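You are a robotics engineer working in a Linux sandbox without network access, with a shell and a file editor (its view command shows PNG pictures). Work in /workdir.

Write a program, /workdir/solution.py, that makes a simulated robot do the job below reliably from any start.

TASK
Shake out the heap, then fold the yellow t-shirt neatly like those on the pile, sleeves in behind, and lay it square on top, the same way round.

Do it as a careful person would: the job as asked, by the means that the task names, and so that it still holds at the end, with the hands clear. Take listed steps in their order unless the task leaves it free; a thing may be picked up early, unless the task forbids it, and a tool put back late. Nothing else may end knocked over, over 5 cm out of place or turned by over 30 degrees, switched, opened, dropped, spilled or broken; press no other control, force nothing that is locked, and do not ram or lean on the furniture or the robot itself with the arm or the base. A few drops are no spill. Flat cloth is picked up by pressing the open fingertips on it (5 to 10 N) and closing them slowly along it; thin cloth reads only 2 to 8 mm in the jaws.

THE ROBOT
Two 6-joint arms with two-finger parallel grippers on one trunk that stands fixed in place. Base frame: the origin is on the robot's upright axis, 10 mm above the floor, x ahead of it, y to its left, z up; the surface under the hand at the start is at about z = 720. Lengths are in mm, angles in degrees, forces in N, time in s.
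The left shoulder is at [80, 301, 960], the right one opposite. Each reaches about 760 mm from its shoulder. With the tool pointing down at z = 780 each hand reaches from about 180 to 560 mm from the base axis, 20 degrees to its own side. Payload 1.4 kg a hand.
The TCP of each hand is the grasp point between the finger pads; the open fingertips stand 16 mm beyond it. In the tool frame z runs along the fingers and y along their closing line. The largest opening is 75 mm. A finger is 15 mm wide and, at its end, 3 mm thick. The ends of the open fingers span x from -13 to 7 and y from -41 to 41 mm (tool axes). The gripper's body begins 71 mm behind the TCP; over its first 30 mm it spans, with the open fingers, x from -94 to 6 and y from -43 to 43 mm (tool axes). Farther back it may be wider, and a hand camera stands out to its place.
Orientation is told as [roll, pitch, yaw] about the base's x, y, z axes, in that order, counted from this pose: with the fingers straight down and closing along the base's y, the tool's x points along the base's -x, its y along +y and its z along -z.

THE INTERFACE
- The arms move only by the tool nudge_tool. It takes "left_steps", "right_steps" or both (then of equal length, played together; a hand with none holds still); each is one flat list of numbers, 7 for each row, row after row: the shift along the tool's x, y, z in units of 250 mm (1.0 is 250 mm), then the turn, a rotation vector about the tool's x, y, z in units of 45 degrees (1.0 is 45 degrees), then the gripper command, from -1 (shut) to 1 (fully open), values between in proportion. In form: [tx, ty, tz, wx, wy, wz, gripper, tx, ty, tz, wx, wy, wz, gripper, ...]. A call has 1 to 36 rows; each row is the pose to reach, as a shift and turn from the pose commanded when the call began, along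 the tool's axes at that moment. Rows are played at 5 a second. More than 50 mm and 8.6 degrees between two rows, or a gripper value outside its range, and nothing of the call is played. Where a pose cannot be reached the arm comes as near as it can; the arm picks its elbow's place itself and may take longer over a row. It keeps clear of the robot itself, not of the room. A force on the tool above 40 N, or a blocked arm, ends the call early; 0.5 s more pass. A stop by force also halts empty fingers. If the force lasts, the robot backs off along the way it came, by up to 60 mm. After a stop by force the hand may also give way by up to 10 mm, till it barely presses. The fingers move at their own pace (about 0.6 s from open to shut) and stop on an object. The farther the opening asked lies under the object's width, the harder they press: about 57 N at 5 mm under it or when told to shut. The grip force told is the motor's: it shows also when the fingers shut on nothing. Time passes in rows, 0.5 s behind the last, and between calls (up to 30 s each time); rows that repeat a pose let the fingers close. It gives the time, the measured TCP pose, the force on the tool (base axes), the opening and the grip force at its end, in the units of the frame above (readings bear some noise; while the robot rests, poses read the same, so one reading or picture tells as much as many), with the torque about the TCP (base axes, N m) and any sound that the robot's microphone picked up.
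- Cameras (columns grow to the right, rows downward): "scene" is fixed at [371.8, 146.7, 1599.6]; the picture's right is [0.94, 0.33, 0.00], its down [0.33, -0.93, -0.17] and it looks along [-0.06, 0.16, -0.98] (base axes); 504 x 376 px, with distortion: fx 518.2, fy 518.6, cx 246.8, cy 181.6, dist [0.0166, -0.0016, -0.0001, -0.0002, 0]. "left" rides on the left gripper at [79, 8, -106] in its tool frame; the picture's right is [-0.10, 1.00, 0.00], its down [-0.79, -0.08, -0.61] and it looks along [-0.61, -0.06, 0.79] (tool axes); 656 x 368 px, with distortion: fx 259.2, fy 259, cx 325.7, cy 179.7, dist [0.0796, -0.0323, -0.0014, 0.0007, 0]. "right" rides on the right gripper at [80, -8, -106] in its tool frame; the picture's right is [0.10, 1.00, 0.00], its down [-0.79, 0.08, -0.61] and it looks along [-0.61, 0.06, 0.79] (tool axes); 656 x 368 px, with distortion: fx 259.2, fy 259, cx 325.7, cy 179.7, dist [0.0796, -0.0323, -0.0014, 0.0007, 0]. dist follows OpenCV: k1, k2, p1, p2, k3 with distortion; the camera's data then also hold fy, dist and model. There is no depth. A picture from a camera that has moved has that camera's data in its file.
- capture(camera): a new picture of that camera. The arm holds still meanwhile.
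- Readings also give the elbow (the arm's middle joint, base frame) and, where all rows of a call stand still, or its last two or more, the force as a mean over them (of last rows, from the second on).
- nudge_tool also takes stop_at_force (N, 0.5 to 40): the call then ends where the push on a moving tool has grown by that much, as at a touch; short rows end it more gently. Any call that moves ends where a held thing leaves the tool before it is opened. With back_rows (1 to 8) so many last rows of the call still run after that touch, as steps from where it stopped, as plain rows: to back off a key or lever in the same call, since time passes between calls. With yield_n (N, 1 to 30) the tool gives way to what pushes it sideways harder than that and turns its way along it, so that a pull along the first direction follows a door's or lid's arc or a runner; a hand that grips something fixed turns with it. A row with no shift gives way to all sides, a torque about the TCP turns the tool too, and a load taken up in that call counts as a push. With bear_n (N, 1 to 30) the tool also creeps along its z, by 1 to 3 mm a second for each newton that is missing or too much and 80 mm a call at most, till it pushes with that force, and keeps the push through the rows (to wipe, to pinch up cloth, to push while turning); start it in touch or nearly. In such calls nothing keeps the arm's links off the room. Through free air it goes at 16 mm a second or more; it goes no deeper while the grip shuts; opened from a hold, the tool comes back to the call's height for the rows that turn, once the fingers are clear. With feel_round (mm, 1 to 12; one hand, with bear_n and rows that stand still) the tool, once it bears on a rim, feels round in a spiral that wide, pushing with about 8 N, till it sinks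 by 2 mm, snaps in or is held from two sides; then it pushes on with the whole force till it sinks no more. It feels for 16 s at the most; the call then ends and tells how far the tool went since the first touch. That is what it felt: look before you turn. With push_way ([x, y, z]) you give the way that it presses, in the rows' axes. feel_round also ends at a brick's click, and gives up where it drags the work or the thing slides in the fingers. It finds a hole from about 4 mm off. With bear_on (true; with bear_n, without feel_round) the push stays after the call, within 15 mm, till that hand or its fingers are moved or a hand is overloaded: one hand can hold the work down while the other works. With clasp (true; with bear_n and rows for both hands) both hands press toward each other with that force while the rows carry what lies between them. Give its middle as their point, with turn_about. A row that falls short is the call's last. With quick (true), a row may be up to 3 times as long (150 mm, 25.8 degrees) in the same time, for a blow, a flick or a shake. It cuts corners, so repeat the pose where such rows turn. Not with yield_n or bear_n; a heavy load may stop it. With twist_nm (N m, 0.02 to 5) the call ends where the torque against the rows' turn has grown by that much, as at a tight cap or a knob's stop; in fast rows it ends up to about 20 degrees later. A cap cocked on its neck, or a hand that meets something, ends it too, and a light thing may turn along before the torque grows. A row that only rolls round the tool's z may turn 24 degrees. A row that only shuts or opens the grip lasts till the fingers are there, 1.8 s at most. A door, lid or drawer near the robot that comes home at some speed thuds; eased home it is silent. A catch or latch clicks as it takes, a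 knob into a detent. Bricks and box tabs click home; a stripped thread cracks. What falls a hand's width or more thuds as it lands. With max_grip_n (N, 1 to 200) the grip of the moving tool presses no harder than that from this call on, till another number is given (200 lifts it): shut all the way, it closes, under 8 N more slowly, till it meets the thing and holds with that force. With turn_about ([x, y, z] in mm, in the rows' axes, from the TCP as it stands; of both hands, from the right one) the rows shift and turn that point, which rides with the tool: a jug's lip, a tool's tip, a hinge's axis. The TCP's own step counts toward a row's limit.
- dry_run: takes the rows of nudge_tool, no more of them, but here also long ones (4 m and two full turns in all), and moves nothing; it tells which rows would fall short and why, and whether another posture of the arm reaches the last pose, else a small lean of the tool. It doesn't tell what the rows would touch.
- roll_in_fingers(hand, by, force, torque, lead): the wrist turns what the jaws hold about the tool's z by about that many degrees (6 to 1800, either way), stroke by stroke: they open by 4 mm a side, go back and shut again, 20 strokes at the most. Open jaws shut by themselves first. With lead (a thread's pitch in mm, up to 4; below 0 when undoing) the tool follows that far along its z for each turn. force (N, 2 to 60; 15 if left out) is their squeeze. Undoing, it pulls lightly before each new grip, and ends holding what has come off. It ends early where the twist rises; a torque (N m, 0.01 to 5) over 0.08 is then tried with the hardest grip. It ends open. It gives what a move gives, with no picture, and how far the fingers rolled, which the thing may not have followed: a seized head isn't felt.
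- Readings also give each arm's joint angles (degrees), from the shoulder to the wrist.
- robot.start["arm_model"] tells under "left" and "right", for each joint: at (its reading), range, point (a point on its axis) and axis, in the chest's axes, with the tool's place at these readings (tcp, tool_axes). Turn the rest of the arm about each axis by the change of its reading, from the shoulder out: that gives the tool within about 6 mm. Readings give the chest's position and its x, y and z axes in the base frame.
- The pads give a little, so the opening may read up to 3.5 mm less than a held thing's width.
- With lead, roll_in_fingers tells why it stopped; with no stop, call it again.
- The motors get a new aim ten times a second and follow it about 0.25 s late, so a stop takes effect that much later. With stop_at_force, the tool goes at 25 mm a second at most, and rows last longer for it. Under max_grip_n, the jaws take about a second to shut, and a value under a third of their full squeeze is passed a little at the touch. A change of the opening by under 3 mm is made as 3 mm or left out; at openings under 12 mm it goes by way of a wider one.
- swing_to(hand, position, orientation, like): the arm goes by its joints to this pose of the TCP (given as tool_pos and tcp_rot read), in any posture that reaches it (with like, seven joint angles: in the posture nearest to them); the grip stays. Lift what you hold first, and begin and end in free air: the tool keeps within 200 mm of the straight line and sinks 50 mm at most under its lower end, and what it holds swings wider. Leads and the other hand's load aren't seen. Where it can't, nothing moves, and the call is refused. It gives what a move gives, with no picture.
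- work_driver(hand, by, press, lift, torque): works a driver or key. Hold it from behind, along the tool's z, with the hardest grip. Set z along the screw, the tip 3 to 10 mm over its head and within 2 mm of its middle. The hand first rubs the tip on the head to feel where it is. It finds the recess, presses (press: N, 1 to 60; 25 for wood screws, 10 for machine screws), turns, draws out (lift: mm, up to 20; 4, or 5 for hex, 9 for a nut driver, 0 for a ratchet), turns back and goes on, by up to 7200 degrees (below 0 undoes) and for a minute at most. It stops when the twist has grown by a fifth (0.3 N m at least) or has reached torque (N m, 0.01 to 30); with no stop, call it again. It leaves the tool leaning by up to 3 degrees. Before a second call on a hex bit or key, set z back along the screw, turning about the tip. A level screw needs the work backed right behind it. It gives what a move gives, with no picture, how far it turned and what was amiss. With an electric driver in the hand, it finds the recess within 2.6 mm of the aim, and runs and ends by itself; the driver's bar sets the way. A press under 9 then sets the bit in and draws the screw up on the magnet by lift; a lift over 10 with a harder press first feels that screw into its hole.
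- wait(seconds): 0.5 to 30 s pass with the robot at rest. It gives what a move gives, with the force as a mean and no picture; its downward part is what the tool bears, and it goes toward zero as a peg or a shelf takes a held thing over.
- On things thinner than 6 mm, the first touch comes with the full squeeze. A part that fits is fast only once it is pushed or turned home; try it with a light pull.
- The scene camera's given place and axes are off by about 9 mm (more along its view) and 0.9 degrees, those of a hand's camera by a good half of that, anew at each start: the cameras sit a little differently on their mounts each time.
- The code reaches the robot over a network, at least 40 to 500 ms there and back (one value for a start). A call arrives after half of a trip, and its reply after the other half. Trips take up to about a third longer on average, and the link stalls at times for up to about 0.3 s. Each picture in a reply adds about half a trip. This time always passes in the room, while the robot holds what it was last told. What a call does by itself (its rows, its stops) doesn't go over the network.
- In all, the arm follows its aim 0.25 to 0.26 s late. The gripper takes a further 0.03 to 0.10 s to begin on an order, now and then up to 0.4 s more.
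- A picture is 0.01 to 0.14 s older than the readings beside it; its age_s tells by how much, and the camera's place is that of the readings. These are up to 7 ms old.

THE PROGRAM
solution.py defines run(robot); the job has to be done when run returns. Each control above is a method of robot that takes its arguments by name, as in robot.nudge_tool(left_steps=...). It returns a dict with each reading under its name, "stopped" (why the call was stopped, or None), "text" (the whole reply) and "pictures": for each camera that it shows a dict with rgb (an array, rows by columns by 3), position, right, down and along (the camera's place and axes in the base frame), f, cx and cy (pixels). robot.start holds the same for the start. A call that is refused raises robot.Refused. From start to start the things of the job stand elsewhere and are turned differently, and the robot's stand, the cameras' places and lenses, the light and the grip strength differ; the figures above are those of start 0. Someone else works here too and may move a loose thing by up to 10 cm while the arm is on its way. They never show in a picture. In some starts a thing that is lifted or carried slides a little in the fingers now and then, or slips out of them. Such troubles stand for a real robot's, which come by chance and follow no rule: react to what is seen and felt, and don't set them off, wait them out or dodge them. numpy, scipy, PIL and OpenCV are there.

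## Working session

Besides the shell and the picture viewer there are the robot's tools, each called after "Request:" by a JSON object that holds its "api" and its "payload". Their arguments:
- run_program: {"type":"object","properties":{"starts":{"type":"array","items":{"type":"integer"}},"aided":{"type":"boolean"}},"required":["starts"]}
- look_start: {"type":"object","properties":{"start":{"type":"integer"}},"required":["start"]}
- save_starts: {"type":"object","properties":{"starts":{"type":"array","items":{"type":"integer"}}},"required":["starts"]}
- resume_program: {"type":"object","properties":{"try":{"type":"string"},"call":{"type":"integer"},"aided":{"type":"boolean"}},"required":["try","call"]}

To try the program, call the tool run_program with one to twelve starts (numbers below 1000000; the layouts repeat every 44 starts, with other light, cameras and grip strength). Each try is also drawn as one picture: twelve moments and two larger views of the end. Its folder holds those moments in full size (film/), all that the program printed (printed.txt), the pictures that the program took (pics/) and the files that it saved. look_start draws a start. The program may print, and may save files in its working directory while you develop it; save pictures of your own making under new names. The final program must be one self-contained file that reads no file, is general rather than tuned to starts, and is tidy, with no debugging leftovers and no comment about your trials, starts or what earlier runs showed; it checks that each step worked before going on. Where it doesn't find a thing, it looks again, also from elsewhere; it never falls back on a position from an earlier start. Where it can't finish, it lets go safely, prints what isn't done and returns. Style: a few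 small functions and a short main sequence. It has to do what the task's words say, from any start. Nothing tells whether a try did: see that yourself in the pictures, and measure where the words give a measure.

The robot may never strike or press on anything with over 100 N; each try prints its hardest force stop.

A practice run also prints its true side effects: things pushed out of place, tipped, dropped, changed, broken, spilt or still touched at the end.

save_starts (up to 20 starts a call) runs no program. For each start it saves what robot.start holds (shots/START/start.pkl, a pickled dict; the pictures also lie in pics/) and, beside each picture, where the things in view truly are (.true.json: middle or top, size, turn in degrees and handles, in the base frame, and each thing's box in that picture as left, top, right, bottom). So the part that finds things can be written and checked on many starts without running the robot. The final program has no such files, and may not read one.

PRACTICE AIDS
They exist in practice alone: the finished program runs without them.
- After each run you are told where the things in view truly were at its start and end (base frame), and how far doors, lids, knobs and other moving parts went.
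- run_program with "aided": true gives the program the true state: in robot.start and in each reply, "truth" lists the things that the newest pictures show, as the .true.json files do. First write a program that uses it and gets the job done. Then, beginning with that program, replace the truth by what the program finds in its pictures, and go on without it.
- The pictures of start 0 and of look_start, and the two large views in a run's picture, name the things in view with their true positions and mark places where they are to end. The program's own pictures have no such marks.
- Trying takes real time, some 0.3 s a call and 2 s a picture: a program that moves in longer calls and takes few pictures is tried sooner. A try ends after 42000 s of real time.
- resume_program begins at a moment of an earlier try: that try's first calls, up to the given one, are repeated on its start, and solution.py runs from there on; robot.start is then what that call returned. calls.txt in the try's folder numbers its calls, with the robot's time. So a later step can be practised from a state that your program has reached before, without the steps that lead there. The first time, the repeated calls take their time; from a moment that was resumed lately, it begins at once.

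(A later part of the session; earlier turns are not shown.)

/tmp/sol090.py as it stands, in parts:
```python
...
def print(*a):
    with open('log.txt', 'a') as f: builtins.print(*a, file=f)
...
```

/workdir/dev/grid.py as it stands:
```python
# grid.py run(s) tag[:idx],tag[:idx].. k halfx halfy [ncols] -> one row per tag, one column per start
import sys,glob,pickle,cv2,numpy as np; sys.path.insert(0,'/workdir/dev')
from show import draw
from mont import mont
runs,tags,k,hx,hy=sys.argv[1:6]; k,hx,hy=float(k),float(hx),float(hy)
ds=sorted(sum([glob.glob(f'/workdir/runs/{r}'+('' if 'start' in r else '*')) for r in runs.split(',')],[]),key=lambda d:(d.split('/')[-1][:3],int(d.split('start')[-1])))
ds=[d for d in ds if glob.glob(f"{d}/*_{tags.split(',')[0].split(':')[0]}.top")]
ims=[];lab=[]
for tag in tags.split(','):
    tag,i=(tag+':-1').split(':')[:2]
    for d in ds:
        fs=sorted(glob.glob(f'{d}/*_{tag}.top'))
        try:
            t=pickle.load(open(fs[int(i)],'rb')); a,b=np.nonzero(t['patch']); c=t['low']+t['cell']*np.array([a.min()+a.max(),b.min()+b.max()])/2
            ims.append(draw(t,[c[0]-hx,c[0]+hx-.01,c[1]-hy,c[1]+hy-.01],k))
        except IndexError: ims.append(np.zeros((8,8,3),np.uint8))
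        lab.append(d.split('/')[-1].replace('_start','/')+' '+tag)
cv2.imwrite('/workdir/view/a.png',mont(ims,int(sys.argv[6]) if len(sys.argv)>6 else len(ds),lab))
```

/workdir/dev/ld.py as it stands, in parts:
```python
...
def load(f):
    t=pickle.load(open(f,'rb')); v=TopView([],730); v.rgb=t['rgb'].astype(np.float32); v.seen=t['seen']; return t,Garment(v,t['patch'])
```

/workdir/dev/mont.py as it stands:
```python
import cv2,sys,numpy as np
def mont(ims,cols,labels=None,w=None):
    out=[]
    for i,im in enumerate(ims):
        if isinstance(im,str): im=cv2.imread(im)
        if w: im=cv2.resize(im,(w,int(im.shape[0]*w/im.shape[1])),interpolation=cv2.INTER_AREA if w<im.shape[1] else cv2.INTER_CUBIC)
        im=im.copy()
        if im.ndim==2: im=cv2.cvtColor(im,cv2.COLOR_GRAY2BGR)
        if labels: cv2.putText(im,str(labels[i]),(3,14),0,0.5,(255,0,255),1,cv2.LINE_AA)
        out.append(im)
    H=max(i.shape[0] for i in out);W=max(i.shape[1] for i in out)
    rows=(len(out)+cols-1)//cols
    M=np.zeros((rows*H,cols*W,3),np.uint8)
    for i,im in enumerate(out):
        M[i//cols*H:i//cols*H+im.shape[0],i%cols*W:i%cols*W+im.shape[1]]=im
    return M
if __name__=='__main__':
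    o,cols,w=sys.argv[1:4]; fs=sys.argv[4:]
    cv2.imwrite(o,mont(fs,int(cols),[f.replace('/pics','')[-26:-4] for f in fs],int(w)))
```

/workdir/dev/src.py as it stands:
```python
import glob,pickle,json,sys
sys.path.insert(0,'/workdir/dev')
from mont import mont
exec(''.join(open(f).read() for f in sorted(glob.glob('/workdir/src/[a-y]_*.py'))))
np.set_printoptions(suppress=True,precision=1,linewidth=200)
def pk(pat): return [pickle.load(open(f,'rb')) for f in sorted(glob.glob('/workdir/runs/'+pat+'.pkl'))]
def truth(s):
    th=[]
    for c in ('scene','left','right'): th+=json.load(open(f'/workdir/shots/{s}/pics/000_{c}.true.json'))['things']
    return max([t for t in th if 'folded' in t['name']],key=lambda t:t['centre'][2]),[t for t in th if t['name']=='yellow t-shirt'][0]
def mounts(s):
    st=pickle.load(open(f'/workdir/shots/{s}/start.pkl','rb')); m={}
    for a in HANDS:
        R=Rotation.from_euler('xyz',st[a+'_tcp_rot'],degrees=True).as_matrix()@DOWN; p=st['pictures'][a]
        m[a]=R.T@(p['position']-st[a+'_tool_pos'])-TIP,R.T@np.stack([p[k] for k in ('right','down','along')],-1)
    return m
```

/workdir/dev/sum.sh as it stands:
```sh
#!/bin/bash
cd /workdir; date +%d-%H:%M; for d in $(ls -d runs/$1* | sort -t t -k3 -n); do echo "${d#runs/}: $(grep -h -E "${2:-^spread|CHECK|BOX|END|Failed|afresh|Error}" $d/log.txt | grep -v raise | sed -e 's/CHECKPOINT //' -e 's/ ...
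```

Request:
{"api": "run_program", "payload": {"starts": [0,1,3,4,5,11,15,17,2,12], "aided": true}}

```text
start 0: the program ran to its end; ended at 398 s after 262 calls; force stops 0; side effects: none; picture: runs/093_start0/film.png
truly, at the start (base frame, mm): yellow t-shirt middle [441.0, 305.0, 752.0], its own corners (two of the hem, then the upper outer ends) [[438.0, 384.0, 722.0], [445.0, 312.0, 722.0], [341.0, 258.0, 721.0], [519.0, 358.0, 721.0]], the middle of its top edge [416.0, 222.0, 725.0], 20% lying open; folded yellow t-shirt middle [356.0, -78.0, 752.0], turned -105.0 degrees; folded yellow t-shirt middle [366.0, -79.0, 730.0], turned -108.0 degrees
truly, at the end (base frame, mm): yellow t-shirt middle [338.0, -67.0, 777.0], its own corners (two of the hem, then the upper outer ends) [[407.0, -67.0, 772.0], [362.0, -116.0, 768.0], [360.0, -32.0, 794.0], [334.0, -10.0, 785.0]], the middle of its top edge [448.0, -108.0, 764.0], 30% lying open

start 1: the program ran to its end; ended at 402 s after 261 calls; force stops 0; side effects: none; picture: runs/093_start1/film.png
truly, at the start (base frame, mm): yellow t-shirt middle [437.0, 291.0, 756.0], its own corners (two of the hem, then the upper outer ends) [[437.0, 370.0, 726.0], [442.0, 298.0, 726.0], [336.0, 248.0, 726.0], [517.0, 341.0, 726.0]], the middle of its top edge [409.0, 209.0, 730.0], 20% lying open; folded yellow t-shirt middle [367.0, -92.0, 756.0], turned -95.0 degrees; folded yellow t-shirt middle [377.0, -91.0, 735.0], turned -97.0 degrees
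truly, at the end (base frame, mm): yellow t-shirt middle [364.0, -85.0, 783.0], its own corners (two of the hem, then the upper outer ends) [[441.0, -78.0, 775.0], [403.0, -153.0, 784.0], [401.0, -37.0, 788.0], [357.0, -64.0, 788.0]], the middle of its top edge [470.0, -94.0, 768.0], 26% lying open

start 3: the program ran to its end; ended at 393 s after 268 calls; force stops 0; side effects: none; picture: runs/093_start3/film.png
truly, at the start (base frame, mm): yellow t-shirt middle [459.0, 178.0, 757.0], its own corners (two of the hem, then the upper outer ends) [[459.0, 257.0, 726.0], [464.0, 184.0, 726.0], [358.0, 134.0, 726.0], [539.0, 227.0, 726.0]], the middle of its top edge [431.0, 95.0, 730.0], 20% lying open; folded yellow t-shirt middle [391.0, -192.0, 756.0], turned -77.0 degrees; folded yellow t-shirt middle [401.0, -181.0, 735.0], turned -80.0 degrees
truly, at the end (base frame, mm): yellow t-shirt middle [376.0, -188.0, 783.0], its own corners (two of the hem, then the upper outer ends) [[438.0, -148.0, 778.0], [416.0, -209.0, 780.0], [399.0, -157.0, 786.0], [364.0, -162.0, 776.0]], the middle of its top edge [488.0, -168.0, 768.0], 27% lying open; folded yellow t-shirt middle [391.0, -191.0, 756.0], turned -77.0 degrees; folded yellow t-shirt middle [401.0, -180.0, 735.0], turned -80.0 degrees

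start 4: the program ran to its end; ended at 511 s after 269 calls; force stops 0; side effects: none; picture: runs/093_start4/film.png
truly, at the start (base frame, mm): yellow t-shirt middle [438.0, 285.0, 759.0], its own corners (two of the hem, then the upper outer ends) [[433.0, 364.0, 729.0], [442.0, 292.0, 729.0], [340.0, 235.0, 728.0], [514.0, 340.0, 728.0]], the middle of its top edge [416.0, 201.0, 732.0], 20% lying open; folded yellow t-shirt middle [342.0, -133.0, 758.0], turned -87.0 degrees; folded yellow t-shirt middle [353.0, -128.0, 737.0], turned -90.0 degrees
truly, at the end (base frame, mm): yellow t-shirt middle [334.0, -120.0, 787.0], its own corners (two of the hem, then the upper outer ends) [[387.0, -66.0, 778.0], [390.0, -143.0, 780.0], [350.0, -105.0, 775.0], [299.0, -90.0, 781.0]], the middle of its top edge [434.0, -128.0, 770.0], 27% lying open; folded yellow t-shirt middle [342.0, -132.0, 758.0], turned -87.0 degrees; folded yellow t-shirt middle [353.0, -127.0, 737.0], turned -90.0 degrees

start 5: the program ran to its end; ended at 372 s after 267 calls; force stops 0; side effects: none; picture: runs/093_start5/film.png
truly, at the start (base frame, mm): yellow t-shirt middle [407.0, 230.0, 769.0], its own corners (two of the hem, then the upper outer ends) [[403.0, 309.0, 739.0], [412.0, 237.0, 739.0], [309.0, 182.0, 739.0], [484.0, 285.0, 739.0]], the middle of its top edge [384.0, 147.0, 743.0], 20% lying open; folded yellow t-shirt middle [347.0, -103.0, 769.0], turned -89.0 degrees; folded yellow t-shirt middle [357.0, -99.0, 748.0], turned -91.0 degrees
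truly, at the end (base frame, mm): yellow t-shirt middle [334.0, -92.0, 797.0], its own corners (two of the hem, then the upper outer ends) [[390.0, -62.0, 789.0], [364.0, -113.0, 788.0], [365.0, -52.0, 798.0], [324.0, -84.0, 789.0]], the middle of its top edge [446.0, -93.0, 781.0], 27% lying open; folded yellow t-shirt middle [347.0, -103.0, 769.0], turned -89.0 degrees

start 11: the program ran to its end; ended at 410 s after 278 calls; force stops 0; side effects: none; picture: runs/093_start11/film.png
truly, at the start (base frame, mm): yellow t-shirt middle [403.0, 302.0, 754.0], its own corners (two of the hem, then the upper outer ends) [[399.0, 381.0, 724.0], [408.0, 309.0, 723.0], [305.0, 252.0, 723.0], [480.0, 357.0, 723.0]], the middle of its top edge [381.0, 218.0, 727.0], 20% lying open; folded yellow t-shirt middle [312.0, -91.0, 753.0], turned -94.0 degrees; folded yellow t-shirt middle [322.0, -92.0, 732.0], turned -97.0 degrees; laundry basket middle [651.0, 4.0, 765.0], turned -94.0 degrees
truly, at the end (base frame, mm): yellow t-shirt middle [299.0, -81.0, 778.0], its own corners (two of the hem, then the upper outer ends) [[367.0, -50.0, 777.0], [347.0, -93.0, 772.0], [323.0, -36.0, 786.0], [291.0, -55.0, 772.0]], the middle of its top edge [418.0, -92.0, 765.0], 29% lying open

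start 15: the program ran to its end; ended at 391 s after 268 calls; force stops 0; side effects: none; picture: runs/093_start15/film.png
truly, at the start (base frame, mm): yellow t-shirt middle [413.0, 278.0, 755.0], its own corners (two of the hem, then the upper outer ends) [[410.0, 357.0, 725.0], [418.0, 284.0, 725.0], [314.0, 230.0, 724.0], [491.0, 331.0, 724.0]], the middle of its top edge [389.0, 194.0, 728.0], 20% lying open; folded yellow t-shirt middle [303.0, -72.0, 755.0], turned -107.0 degrees; folded yellow t-shirt middle [313.0, -71.0, 733.0], turned -110.0 degrees
truly, at the end (base frame, mm): yellow t-shirt middle [295.0, -63.0, 781.0], its own corners (two of the hem, then the upper outer ends) [[367.0, -91.0, 774.0], [322.0, -136.0, 781.0], [327.0, -27.0, 785.0], [284.0, -47.0, 787.0]], the middle of its top edge [397.0, -86.0, 767.0], 27% lying open

start 17: the program ran to its end; ended at 397 s after 266 calls; force stops 0; side effects: none; picture: runs/093_start17/film.png
truly, at the start (base frame, mm): yellow t-shirt middle [433.0, 193.0, 757.0], its own corners (two of the hem, then the upper outer ends) [[430.0, 272.0, 726.0], [438.0, 199.0, 726.0], [334.0, 146.0, 726.0], [511.0, 245.0, 726.0]], the middle of its top edge [409.0, 109.0, 730.0], 20% lying open; folded yellow t-shirt middle [351.0, -211.0, 756.0], turned -79.0 degrees; folded yellow t-shirt middle [362.0, -199.0, 735.0], turned -82.0 degrees
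truly, at the end (base frame, mm): yellow t-shirt middle [328.0, -202.0, 781.0], its own corners (two of the hem, then the upper outer ends) [[403.0, -183.0, 775.0], [392.0, -251.0, 774.0], [313.0, -171.0, 800.0], [298.0, -180.0, 791.0]], the middle of its top edge [432.0, -164.0, 768.0], 28% lying open; folded yellow t-shirt middle [351.0, -208.0, 756.0], turned -79.0 degrees; folded yellow t-shirt middle [362.0, -197.0, 735.0], turned -82.0 degrees

start 2: the program ran to its end; ended at 492 s after 285 calls; force stops 0; side effects: none; picture: runs/093_start2/film.png
truly, at the start (base frame, mm): yellow t-shirt middle [433.0, 175.0, 765.0], its own corners (two of the hem, then the upper outer ends) [[429.0, 96.0, 735.0], [428.0, 168.0, 734.0], [536.0, 213.0, 734.0], [351.0, 129.0, 734.0]], the middle of its top edge [465.0, 256.0, 738.0], 20% lying open; folded yellow t-shirt middle [338.0, -150.0, 764.0], turned -115.0 degrees; folded yellow t-shirt middle [348.0, -148.0, 743.0], turned -118.0 degrees
truly, at the end (base frame, mm): yellow t-shirt middle [331.0, -139.0, 791.0], its own corners (two of the hem, then the upper outer ends) [[402.0, -126.0, 784.0], [382.0, -167.0, 783.0], [368.0, -106.0, 805.0], [331.0, -131.0, 784.0]], the middle of its top edge [430.0, -202.0, 776.0], 26% lying open; folded yellow t-shirt middle [339.0, -149.0, 764.0], turned -115.0 degrees; folded yellow t-shirt middle [348.0, -148.0, 743.0], turned -118.0 degrees

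start 12: the program ran to its end; ended at 372 s after 227 calls; force stops 0; side effects: none; picture: runs/093_start12/film.png
truly, at the start (base frame, mm): yellow t-shirt middle [444.0, 323.0, 752.0], its own corners (two of the hem, then the upper outer ends) [[447.0, 244.0, 722.0], [439.0, 316.0, 722.0], [542.0, 372.0, 722.0], [366.0, 270.0, 722.0]], the middle of its top edge [467.0, 407.0, 725.0], 20% lying open; folded yellow t-shirt middle [362.0, 49.0, 752.0], turned -116.0 degrees; folded yellow t-shirt middle [371.0, 53.0, 730.0], turned -119.0 degrees
truly, at the end (base frame, mm): yellow t-shirt middle [386.0, 360.0, 730.0], its own corners (two of the hem, then the upper outer ends) [[587.0, 507.0, 728.0], [570.0, 185.0, 722.0], [369.0, 156.0, 754.0], [302.0, 590.0, 729.0]], the middle of its top edge [313.0, 342.0, 722.0], 67% lying open; folded yellow t-shirt middle [362.0, 49.0, 752.0], turned -116.0 degrees; folded yellow t-shirt middle [371.0, 53.0, 730.0], turned -119.0 degrees
  return _methods._mean(a, axis=axis, dtype=dtype,
  ret = ret.dtype.type(ret / rcount)
CRASH
```

```bash
cd /workdir; W=62 dev/sum.sh 093 'VAR|BOX|Failed|afresh|again|Error|^END|^spread|^hang'; grep ^TRUE runs/093*/log.txt | cut -c6-; python3 dev/grid.py 093 sides,across,lay 2.0 215 150 10
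```

```text
04-23:13
093_start0: inset 12;spread [232. 450.] 4 [424, 434];short 70;hem -8;BOX sides [484. 299.] 4 [416. 182.] (0.51, 32);rest -15;BOX across [341. 286.] 10 [227. 197.] (0.31, 41);from 80;hang 159 length 239;bite 40;pitch 25;END [-4.9 1.5] 0 [ 6.7 19.4] [-13.7 -1.3];
093_start1: inset 12;spread [224. 437.] 5 [413, 394];short 70;hem 4;BOX sides [476. 298.] 5 [406. 167.] (0.46, 27);rest -15;BOX across [328. 275.] 4 [209. 195.] (0.28, 35);from 80;hang 140 length 220;bite 40;pitch 0;END [2. 4.3] 1 [-3.6 9.9] [-9.5 -1.5];
093_start2: inset 12;spread [229. 442.] 6 [427, 428];short 70;hem -8;BOX sides [477. 303.] 4 [418. 171.] (0.49, 34);rest -15;BOX across [341. 303.] 8 [224. 184.] (0.29, 38);from 80;hang 155 length 235;bite 48;pitch 25;END [ 1.9 -0. ] 6 [2.8 2.6] [-13.6 -15.4];
093_start3: inset 12;spread [230. 449.] 4 [424, 428];short 70;hem -8;BOX sides [482. 300.] 5 [416. 177.] (0.49, 56);rest -15;BOX across [342. 294.] 13 [222. 194.] (0.3, 53);from 92;hang 141 length 233;bite 48;pitch 25;END [-0.2 3.6] 4 [-3.2 8.3] [-11.3 3.6];
093_start4: inset 12;spread [226. 441.] 0 [418, 420];short 70;hem -8;BOX sides [481. 292.] 1 [405. 187.] (0.5, 35);rest -30;BOX across [331. 284.] 10 [210. 208.] (0.3, 51);from 80;hang 141 length 221;bite 48;pitch 0;END [2.5 9. ] 4 [-11.4 21.8] [-12.1 -0.6];
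093_start5: inset 10;spread [230. 457.] 1 [416, 419];short 70;hem -8;BOX sides [483. 296.] 3 [404. 177.] (0.48, 38);rest -15;BOX across [334. 294.] 9 [221. 195.] (0.3, 44);from 92;hang 139 length 231;bite 48;pitch 0;END [1.7 6.1] -1 [-7.2 8.4] [-3. 6.7];
093_start11: inset 10;spread [227. 463.] 4 [429, 426];short 70;hem 4;BOX sides [483. 296.] 2 [417. 174.] (0.49, 37);rest -15;BOX across [334. 293.] 5 [222. 191.] (0.29, 40);from 80;hang 153 length 233;bite 40;pitch 25;END [1.3 6.4] 5 [ 2.8 13.1] [-13.6 -6.5];
093_start12: Failed: the shirt could not be spread out;
093_start15: inset 12;spread [227. 454.] 2 [420, 412];short 70;hem 4;BOX sides [482. 297.] 1 [399. 169.] (0.46, 34);rest -15;BOX across [322. 290.] 6 [205. 187.] (0.27, 40);from 92;hang 125 length 217;bite 40;pitch 0;END [1.2 4.3] 1 [-6.4 6.5] [-13.8 5.7];
093_start17: inset 12;spread [237. 446.] 4 [416, 422];short 70;hem -8;BOX sides [491. 301.] 3 [402. 183.] (0.5, 42);rest -15;BOX across [339. 276.] 1 [204. 215.] (0.29, 45);from 92;hang 131 length 223;bite 40;pitch 25;END [-3.9 7.1] 5 [-3. 24.6] [-18.6 15.8];
093_start0/log.txt:TRUE corners [[-117, -94], [99, -66], [99, 88], [-110, 95]] own [[45, 22, 10], [14, -36, 6], [-8, 44, 32], [-39, 58, 23], [95, -6, 2]] top 45.0 0.3
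093_start1/log.txt:TRUE corners [[-95, 93], [-90, -93], [113, -50], [93, 89]] own [[72, 19, 9], [41, -58, 18], [29, 56, 22], [-12, 26, 22], [102, 5, 2]] top 43.0 0.26
093_start11/log.txt:TRUE corners [[-113, 88], [-99, -100], [99, -75], [87, 90]] own [[52, 40, 13], [35, -3, 8], [8, 52, 22], [-22, 31, 8], [106, 1, 1]] top 40.0 0.29
093_start15/log.txt:TRUE corners [[-99, -85], [93, -74], [93, 96], [-91, 99]] own [[66, 0, 9], [36, -55, 16], [9, 50, 20], [-25, 18, 22], [93, 14, 2]] top 39.0 0.27
093_start17/log.txt:TRUE corners [[-108, 99], [-101, -103], [89, -48], [82, 103]] own [[55, 14, 9], [32, -50, 8], [-30, 43, 34], [-46, 37, 25], [87, 27, 2]] top 41.0 0.28
093_start2/log.txt:TRUE corners [[-89, -96], [118, -48], [90, 91], [-122, 79]] own [[47, 47, 9], [46, 1, 8], [8, 51, 30], [-14, 12, 9], [104, -9, 1]] top 42.0 0.26
093_start3/log.txt:TRUE corners [[-113, 89], [-91, -105], [103, -54], [88, 97]] own [[55, 31, 12], [20, -23, 14], [15, 31, 20], [-19, 34, 10], [99, 0, 2]] top 47.0 0.27
093_start4/log.txt:TRUE corners [[-105, 99], [-69, -97], [100, -71], [94, 90]] own [[48, 63, 9], [47, -13, 11], [9, 26, 6], [-40, 44, 12], [92, 0, 1]] top 54.0 0.27
093_start5/log.txt:TRUE corners [[-104, 99], [-100, -88], [94, -69], [106, 83]] own [[43, 40, 10], [16, -10, 9], [18, 50, 19], [-22, 19, 10], [99, 8, 2]] top 49.0 0.27
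```

View /workdir/view/a.png

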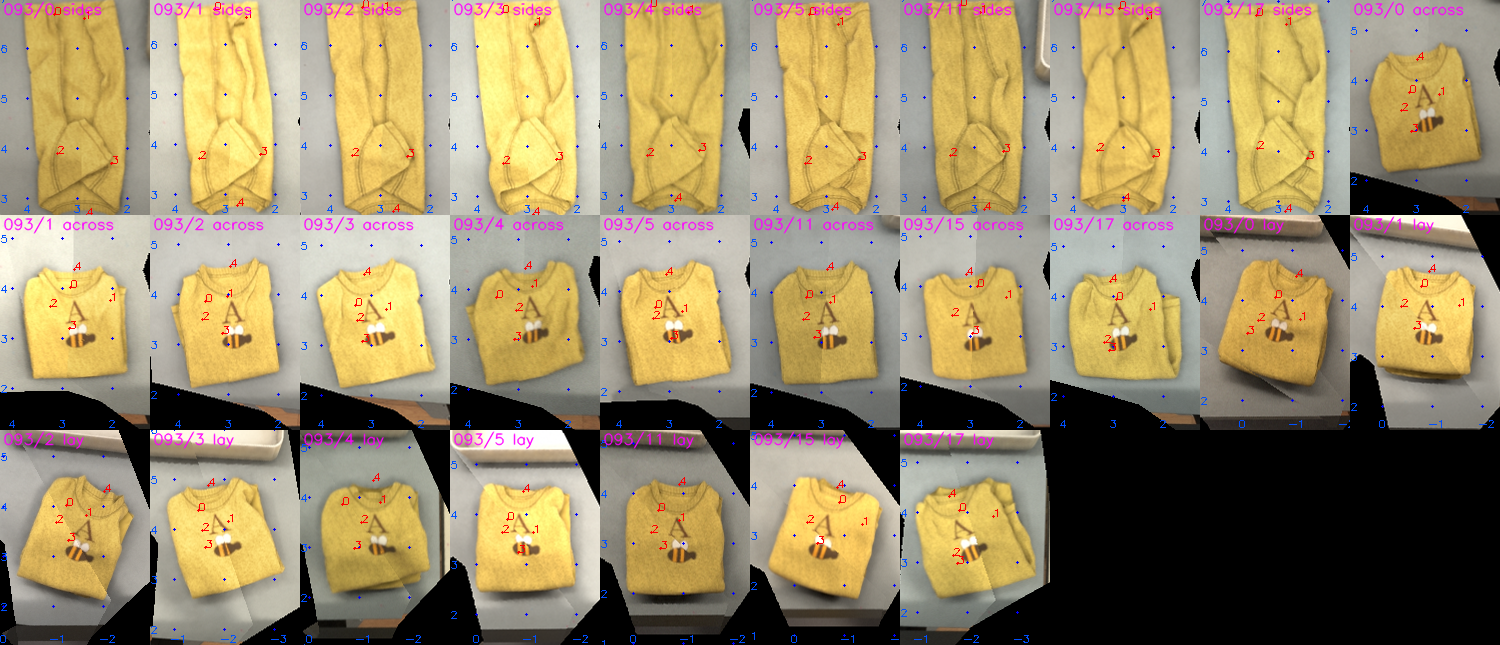

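```bash
cd /workdir; cp -r src src093; python3 dev/stereo.py 093 end 5; python3 dev/grid.py 093 lay 1.0 150 150 5; grep -h CHECK runs/093_start{0,1,4,17}/log.txt | tr '\n' ' '; tail -40 runs/093_start12/log.txt | grep -v '^  ' | cut -c1-200
```

```text
093/0 end h[8, 22, 30, 74] u[-116, 110] v[-104, 102] 226x206 fill 0.87
093/1 end h[20, 30, 38, 74] u[-104, 117] v[-95, 102] 221x197 fill 0.87
093/2 end h[10, 24, 34, 38] u[-114, 119] v[-100, 95] 233x195 fill 0.83
093/3 end h[16, 28, 38, 42] u[-109, 117] v[-104, 100] 226x204 fill 0.86
093/4 end h[12, 24, 40, 44] u[-104, 112] v[-99, 120] 216x219 fill 0.81
093/5 end h[18, 28, 40, 52] u[-106, 114] v[-96, 99] 220x195 fill 0.87
093/11 end h[12, 28, 34, 72] u[-120, 124] v[-100, 112] 244x212 fill 0.82
093/15 end h[20, 32, 38, 74] u[-104, 106] v[-93, 106] 210x199 fill 0.88
093/17 end h[18, 28, 42, 58] u[-113, 107] v[-109, 120] 220x229 fill 0.83
CHECKPOINT spread 81 CHECKPOINT spread 88 CHECKPOINT spread 111 CHECKPOINT spread 130 CHECKPOINT spread 139 CHECKPOINT right 139 CHECKPOINT near 161 CHECKPOINT sides 177 CHECKPOINT across 195 CHECKPOINT lay 227 CHECKPOINT end 262 CHECKPOINT spread 82 CHECKPOINT spread 89 CHECKPOINT spread 112 CHECKPOINT spread 129 CHECKPOINT spread 138 CHECKPOINT right 138 CHECKPOINT near 160 CHECKPOINT sides 176 CHECKPOINT across 194 CHECKPOINT lay 228 CHECKPOINT end 261 CHECKPOINT spread 82 CHECKPOINT spread 89 CHECKPOINT spread 112 CHECKPOINT spread 129 CHECKPOINT spread 140 CHECKPOINT right 140 CHECKPOINT near 164 CHECKPOINT sides 180 CHECKPOINT across 198 CHECKPOINT lay 230 CHECKPOINT end 269 CHECKPOINT spread 85 CHECKPOINT spread 94 CHECKPOINT spread 119 CHECKPOINT spread 136 CHECKPOINT spread 145 CHECKPOINT right 145 CHECKPOINT near 167 CHECKPOINT sides 183 CHECKPOINT across 201 CHECKPOINT lay 233 CHECKPOINT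 end 266 [197 t=324 w=1617] L [317 207  71] l-0 e[-3  2 -3] g34.5 
[198 t=326 w=1624] L [470 300 344] l-18 e[ 1 -2 -2] g75.0 
[200 t=328 w=1626] L [450 173 344] l-18 e[ 1 -3 -2] g75.0 
[202 t=330 w=1627] L [449 428 347] l-18 e[1 0 0] g75.0 
[204 t=332 w=1629] L [300 636 346] l-18 e[ 2  4 -1] g75.0 
[205] survey spread area 62412 print 0.000 ([[236, 303], [164, 506], [336, 198], [528, 263], [394, 399]], 0.44, 37)
[206 t=335 w=1632] L [520 278  54] l20 e[2 0 6] g28.1 R [301 222  54] l32 e[-1  0  4] g28.3 
[207 t=340 w=1674] L [515 280  11] l20 e[-3  2 -5] g3.2 R [300 222  12] l32 e[-2  0 -6] g6.2 
[208 t=343 w=1716] L [423 402 436] l59 e[ 3 -1 -3] g3.2 R [420 183 428] l65 e[  0   3 -11] g6.0 
[209 t=344 w=1730] L [419 459 436] l59 e[-1 -3 -3] g3.2 R [420 183 429] l65 e[  0   3 -10] g6.0 
[210 t=346 w=1742] L [419 518 436] l59 e[-1 -4 -3] g3.2 R [420 183 429] l65 e[  0   3 -11] g6.0 
[211 t=347 w=1758] L [422 575 437] l60 e[ 2 -6 -2] g3.2 R [420 183 429] l65 e[  0   3 -11] g6.0 
[212 t=348 w=1772] L [424 622 434] l59 e[  4 -18  -5] g3.5 R [416 188 431] l66 e[-4  8 -8] g6.0 
span 438
[213 t=352 w=1806] L [418 609 434] l58 e[-1 -8 -5] g3.2 R [414 187 436] l66 e[-6  7 -4] g6.0 
[214 t=354 w=1830] L [473 585 398] l71 e[ 3 -8 -6] g3.2 R [464 163 399] l71 e[-6  8 -5] g6.0 
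[215 t=357 w=1863] L [313 577  53] l29 e[  0 -13  -6] g3.2 R [312 160  61] l32 e[-1  8  2] g5.8 
[216 t=360 w=1879] L [313 588 116] l30 e[ 0 -2 -3] g35.2 R [312 151 117] l30 e[-1 -1 -2] g34.7 
[217 t=362 w=1880] R [ 292 -483  245] l10 e[ 2 -3  3] g74.8 
[218 t=364 w=1881] L [468 316 344] l-18 e[-1 -3 -2] g75.0 
[220 t=366 w=1882] L [442 445 348] l-18 e[-1  0  1] g75.0 
[222 t=368 w=1884] L [378 557 347] l-18 e[-1  1  1] g75.0 
[224 t=370 w=1886] L [397  72 345] l-18 e[-5 -3 -2] g75.0 
[226 t=372 w=1887] L [453 194 345] l-18 e[-1  2 -1] g75.0 
[227] survey spread area 99288 print 0.004 ([[587, 507], [570, 185], [369, 156], [302, 590], [313, 342]], 0.67, 49)
CHECKPOINT spread 227
Traceback (most recent call last):
<run_path>.Failed: the shirt could not be spread out
```

View /workdir/view/a.png

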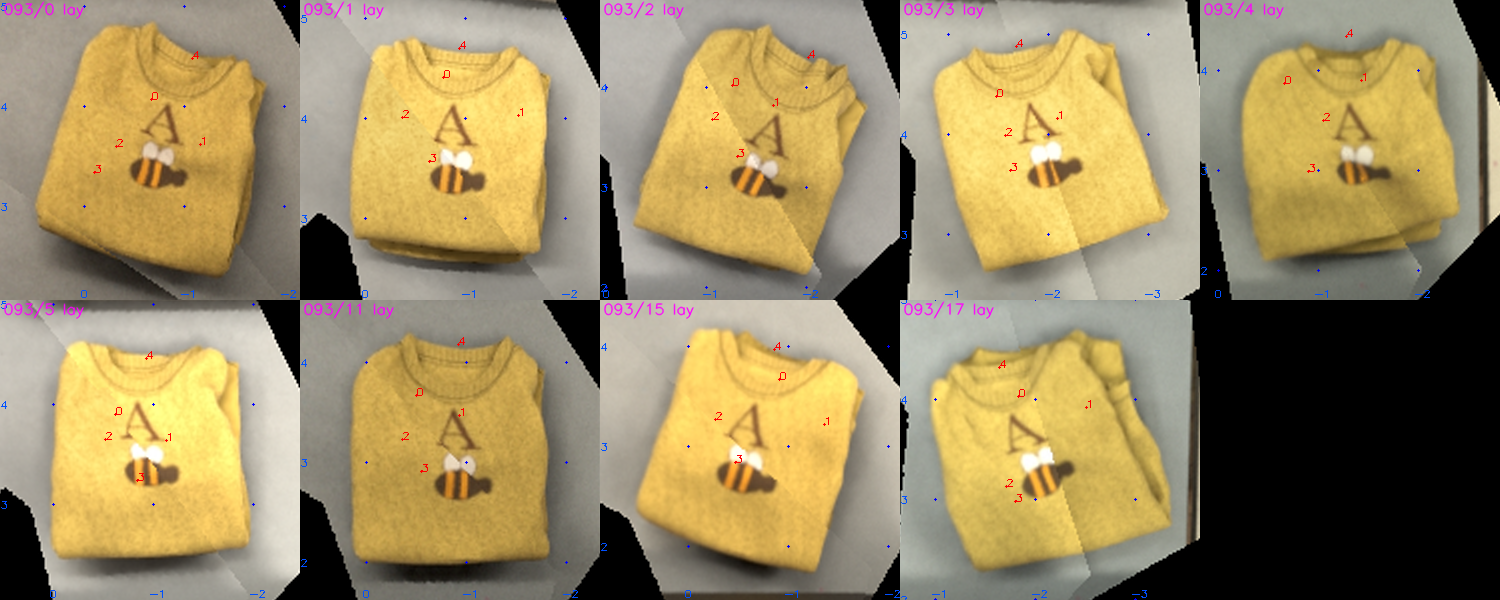

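View /workdir/runs/093_start11/film.png

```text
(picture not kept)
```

View /workdir/view/b.png

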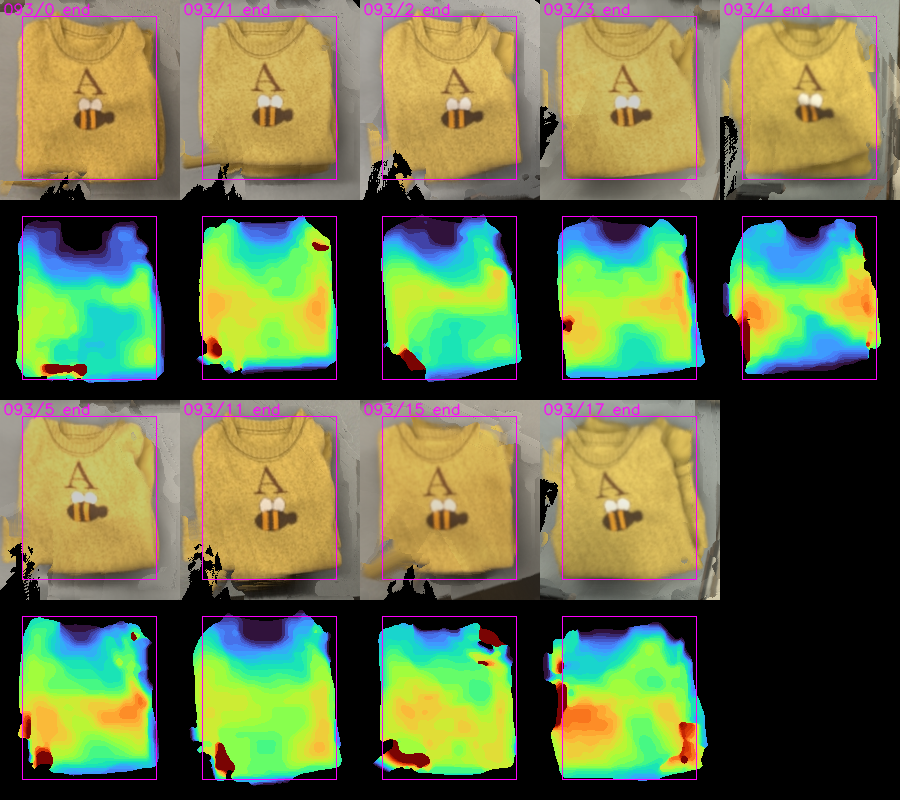

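```bash
cd /workdir; python3 - <<'E'
import pickle,glob
t=pickle.load(open(sorted(glob.glob('runs/093_start11/*_end.top'))[-1],'rb')); print(t['shirt']); print(t['pile'])
E
python3 dev/grid.py 093_start12 spread:0,spread:1,spread:2,spread:3,spread:4,spread:5,spread:6,spread:7,spread:8,spread:9 2.2 280 280 5; grep -v '^\[[0-9]* t=' runs/093_start12/log.txt | cut -c1-170 | sed -n 5,40p
```

```text
{'name': 'yellow t-shirt', 'centre': [299.0, -81.0, 778.0], 'corners': [[203.0, 6.0, 784.0], [207.0, -183.0, 774.0], [407.0, -169.0, 765.0], [404.0, -2.0, 779.0]], 'top_z': 804.0, 'own_corners': [[367.0, -50.0, 777.0], [347.0, -93.0, 772.0], [323.0, -36.0, 786.0], [291.0, -55.0, 772.0]], 'lies_open': 0.29, 'neck': [418.0, -92.0, 765.0]}
{'name': 'folded yellow t-shirt', 'centre': [312.0, -88.0, 753.0], 'size': [189.0, 229.0, 21.0], 'yaw': -93.0, 'tilt': 0, 'foot_top_z': [743.0, 764.0]}
[59] survey cal area 38640 print 0.344 ([[447, 244], [439, 316], [542, 372], [366, 270], [467, 407]], 0.2, 101)
pile [350.8  57.5] -26 [214. 179.] 30 [-33.2   2.2]
[64] survey cal area 27988 print 0.001 ([[447, 244], [439, 316], [542, 372], [366, 270], [467, 407]], 0.2, 101)
CHECKPOINT spread 80
[85] survey spread area 28544 print 0.000 ([[447, 244], [439, 316], [542, 372], [366, 270], [467, 407]], 0.2, 108)
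CHECKPOINT spread 85
[94] survey spread area 32152 print 0.000 ([[451, 241], [439, 313], [542, 373], [344, 232], [452, 407]], 0.22, 92)
CHECKPOINT spread 94
span 460
[105] survey spread area 33448 print 0.014 ([[276, 330], [248, 633], [456, 643], [500, 282], [422, 491]], 0.53, 137)
[117] survey spread area 51572 print 0.273 ([[275, 317], [184, 458], [325, 202], [509, 269], [372, 410]], 0.37, 45)
span 460
[139] survey spread area 89948 print 0.000 ([[568, 446], [534, 142], [305, 130], [320, 526], [363, 320]], 0.62, 71)
CHECKPOINT spread 139
span 460
[150] survey spread area 37164 print 0.079 ([[320, 451], [509, 277], [264, 346], [463, 642], [329, 592]], 0.51, 133)
[162] survey spread area 53300 print 0.000 ([[313, 436], [512, 267], [256, 329], [349, 206], [261, 408]], 0.37, 44)
span 460
[182] survey spread area 90200 print 0.000 ([[481, 409], [337, 592], [555, 530], [278, 192], [482, 287]], 0.62, 36)
CHECKPOINT spread 182
span 460
[193] survey spread area 37936 print 0.113 ([[242, 308], [214, 623], [461, 642], [520, 270], [438, 492]], 0.64, 136)
[205] survey spread area 62412 print 0.000 ([[236, 303], [164, 506], [336, 198], [528, 263], [394, 399]], 0.44, 37)
span 438
[227] survey spread area 99288 print 0.004 ([[587, 507], [570, 185], [369, 156], [302, 590], [313, 342]], 0.67, 49)
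CHECKPOINT spread 227
Traceback (most recent call last):
  File "solution.py", line 1051, in run
    try: main(Spy(robot))
         ~~~~^^^^^^^^^^^^
  File "solution.py", line 1095, in main
    stage(rig, name, pile); shirt = STAGES[name](rig, shirt, pile)
                                    ~~~~~~~~~~~~^^^^^^^^^^^^^^^^^^
  File "solution.py", line 1086, in <lambda>
    STAGES = dict(spread=lambda rig, shirt, pile: spread(rig, pile), right=lambda *a: fold_side(*a, -1), near=draw_near, sides=lambda *a: fold_side(*a, 1), across=fold_ac
                                                  ~~~~~~^^^^^^^^^^^
```

View /workdir/view/a.png

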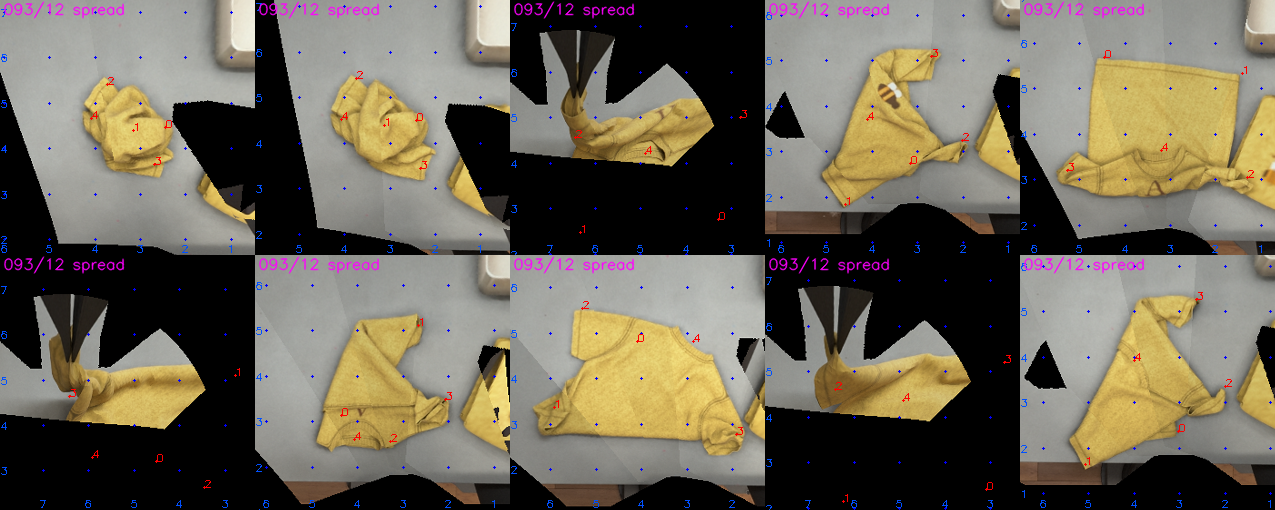

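```bash
cd /workdir; for s in 2 4 17 15; do echo == $s; sed -n '/CHECKPOINT across/,/BOX across/p' runs/093_start$s/log.txt | grep -v 'l-18' | sed -e 's/ t=[0-9]* w=[0-9]*//' -e 's/  */ /g' -e 's/\[ /[/g' -e 's/, /,/g'| cut -c1-130 | tail -n +2; done
```

```text
== 2
[221] L [291 363 49] l-0 e[-6 4 0] g60.2 
[222] L [295 348 8] l-0 e[-2 0 -4] g4.0 
[223] L [297 350 8] l0 e[0 1 -1] g4.0 
[224] R [299 227 48] l2 e[-6 -2 -4] g60.0 
[225] R [306 237 9] l1 e[2 -3 -3] g4.5 
[226] R [306 241 8] l3 e[2 2 0] g4.5 
[227] L [333 357 47] l-22 e[0 1 0] g3.8 R [341 234 51] l2 e[1 3 7] g3.5 
[228] L [424 362 27] l-28 e[-1 0 1] g3.8 R [433 237 28] l1 e[-1 0 6] g3.5 
[229] own [[628,338,745],[628,296,745],[370,359,765],[386,290,749],[463,298,750]] open 0.35 top 51
[230] L [282 351 32] l-17 e[2 -1 0] g3.8 R [289 230 26] l0 e[0 2 -4] g3.5 
[231] own [[489,350,745],[493,309,746],[224,340,764],[248,274,750],[325,287,752]] open 0.36 top 50
[232] L [423 361 26] l-27 e[-2 -1 1] g3.8 R [432 239 27] l2 e[-2 2 5] g3.5 
[233] own [[488,351,745],[493,308,745],[360,356,762],[335,303,743],[463,297,749]] open 0.28 top 47
[234] L [318 354 32] l-21 e[3 -1 -1] g3.8 R [327 228 25] l-0 e[4 -2 -5] g3.5 
[235] own [[384,346,745],[393,303,744],[257,341,763],[237,287,743],[360,288,751]] open 0.28 top 51
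VAR rest -15
[236] L [411 361 19] l-27 e[0 0 3] g3.8 R [421 238 19] l1 e[1 1 7] g3.5 
[237] L [407 417 90] l-21 e[0 -2 -1] g20.0 R [422 176 82] l-1 e[-1 -2 -7] g20.5 
[238] R [287 -477 243] l10 e[-3 3 1] g75.0 
[242] survey across area 41752 print 0.315 ([[387,346],[396,302],[350,352],[322,311],[456,296]],0.29,38)
BOX across [341. 303.] 8 [224. 184.] (0.29,38)
== 4
[199] L [313 363 48] l0 e[3 1 -1] g60.3 
[200] L [310 352 10] l-0 e[0 0 -2] g3.9 
[201] L [310 354 8] l-0 e[0 2 0] g3.9 
[202] R [311 219 45] l1 e[-1 -5 -7] g60.1 
[203] R [314 230 9] l0 e[3 -4 -3] g6.2 
[204] R [313 236 9] l0 e[1 2 1] g6.2 
[205] L [337 358 47] l-20 e[2 1 0] g3.6 R [335 225 47] l1 e[-2 2 3] g6.0 
[206] L [428 359 26] l-26 e[-1 0 1] g3.6 R [426 228 27] l1 e[-4 4 5] g6.0 
[207] own [[614,331,745],[605,255,745],[409,340,745],[401,293,739],[472,298,743]] open 0.35 top 51
[208] L [286 356 32] l-14 e[3 -1 0] g3.6 R [285 220 26] l-0 e[1 -2 -5] g6.0 
[209] own [[481,353,745],[484,275,745],[272,328,750],[275,281,740],[339,295,746]] open 0.36 top 52
[210] L [427 359 27] l-26 e[-1 1 1] g3.6 R [427 226 26] l1 e[-3 2 4] g6.0 
[211] own [[484,347,738],[489,273,744],[401,328,734],[340,301,739],[474,299,746]] open 0.28 top 51
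[212] L [321 357 33] l-19 e[2 -1 0] g3.6 R [321 221 25] l-0 e[1 -2 -6] g6.0 
[213] own [[384,346,737],[400,276,745],[303,318,735],[248,282,739],[374,296,749]] open 0.29 top 53
VAR rest -30
[214] L [388 359 17] l-23 e[2 1 2] g3.6 R [389 226 20] l1 e[1 3 8] g6.0 
[215] L [386 414 88] l-17 e[0 -2 -3] g19.5 R [386 165 82] l-1 e[-2 -1 -8] g20.3 
[216] R [291 -478 242] l10 e[2 2 0] g74.9 
[220] survey across area 43328 print 0.306 ([[383,345],[406,273],[357,304],[300,308],[441,287]],0.3,51)
BOX across [331. 284.] 10 [210. 208.] (0.3,51)
== 17
[202] L [316 365 49] l0 e[-2 1 0] g60.5 
[203] L [318 354 10] l-0 e[-1 0 -2] g4.0 
[204] L [320 355 8] l0 e[0 1 0] g4.0 
[205] R [327 224 47] l2 e[1 -4 -5] g60.1 
[206] R [328 234 9] l1 e[3 -4 -4] g4.0 
[207] R [328 238 8] l2 e[3 1 -1] g4.0 
[208] L [333 361 46] l-22 e[0 2 -1] g4.0 R [340 228 46] l1 e[0 1 2] g4.0 
[209] L [424 364 28] l-28 e[-1 0 2] g4.0 R [433 233 28] l1 e[0 2 6] g4.0 
[210] own [[603,333,739],[588,274,741],[359,336,734],[402,299,736],[448,316,747]] open 0.34 top 52
[212] own [[485,305,737],[464,247,741],[227,318,733],[274,285,738],[311,303,749]] open 0.36 top 52
[213] L [423 363 26] l-28 e[-3 0 0] g4.0 R [432 232 24] l0 e[-1 1 2] g4.0 
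[214] own [[486,304,738],[464,244,741],[333,326,757],[325,300,743],[452,314,744]] open 0.29 top 50
[215] L [319 356 31] l-22 e[3 -1 -1] g4.0 R [324 226 26] l0 e[1 0 -4] g4.0 
[216] own [[390,299,735],[368,236,738],[232,313,756],[226,287,742],[349,305,749]] open 0.29 top 53
VAR rest -15
[217] L [395 363 17] l-27 e[0 1 2] g4.0 R [404 232 18] l1 e[1 2 6] g4.0 
[218] L [392 418 89] l-21 e[0 -2 -2] g20.2 R [404 171 83] l-0 e[-2 -1 -6] g19.8 
[219] R [293 -482 242] l10 e[3 -2 0] g74.9 
[223] survey across area 42812 print 0.305 ([[394,294],[374,226],[308,318],[291,308],[429,306]],0.29,45)
BOX across [339. 276.] 1 [204. 215.] (0.29,45)
== 15
[204] L [314 371 48] l0 e[0 1 -1] g59.5 
[205] L [313 362 10] l-0 e[-1 2 -2] g4.8 
[206] L [315 360 9] l1 e[1 0 1] g4.8 
[207] R [315 235 44] l1 e[-1 -1 -8] g60.3 
[208] R [317 242 9] l-0 e[1 -3 -3] g4.8 
[209] R [317 245 5] l-0 e[1 -1 -3] g4.8 
[210] L [334 362 47] l-20 e[-1 1 1] g4.6 R [338 231 48] l1 e[0 1 4] g4.6 
[211] L [426 361 27] l-27 e[-2 -1 1] g4.6 R [428 232 25] l0 e[-2 1 3] g4.6 
[212] own [[628,291,737],[604,233,746],[385,342,752],[383,272,737],[456,310,743]] open 0.33 top 45
[213] L [286 359 33] l-15 e[3 -1 1] g4.6 R [286 228 27] l-1 e[1 -1 -3] g4.6 
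[214] own [[495,291,737],[473,233,746],[246,333,752],[249,267,736],[313,306,747]] open 0.34 top 46
[215] L [427 363 26] l-27 e[-1 1 1] g4.6 R [430 232 27] l0 e[-1 1 5] g4.6 
[216] own [[496,289,738],[476,233,744],[372,338,751],[338,295,741],[455,311,743]] open 0.27 top 43
[217] L [321 358 32] l-19 e[3 -2 0] g4.5 R [321 228 27] l-0 e[1 -2 -3] g4.6 
[218] own [[399,287,736],[377,229,743],[271,331,753],[239,287,740],[349,305,748]] open 0.27 top 46
VAR rest -15
[219] L [396 363 17] l-25 e[1 2 2] g4.6 R [399 232 18] l1 e[2 1 6] g4.6 
[220] L [393 417 89] l-20 e[0 -3 -2] g20.2 R [395 172 81] l-1 e[-3 -1 -8] g20.4 
[221] R [296 -482 238] l10 e[6 -2 -3] g75.0 
[225] survey across area 38784 print 0.303 ([[401,286],[379,227],[343,335],[307,295],[425,307]],0.27,40)
BOX across [322. 290.] 6 [205. 187.] (0.27,40)
```

```bash
cd /workdir; python3 dev/grid.py 093_start17,093_start4,093_start2,093_start15,093_start3,093_start0 near,sides,across 1.5 225 200 6
```

```text
(no output)
```

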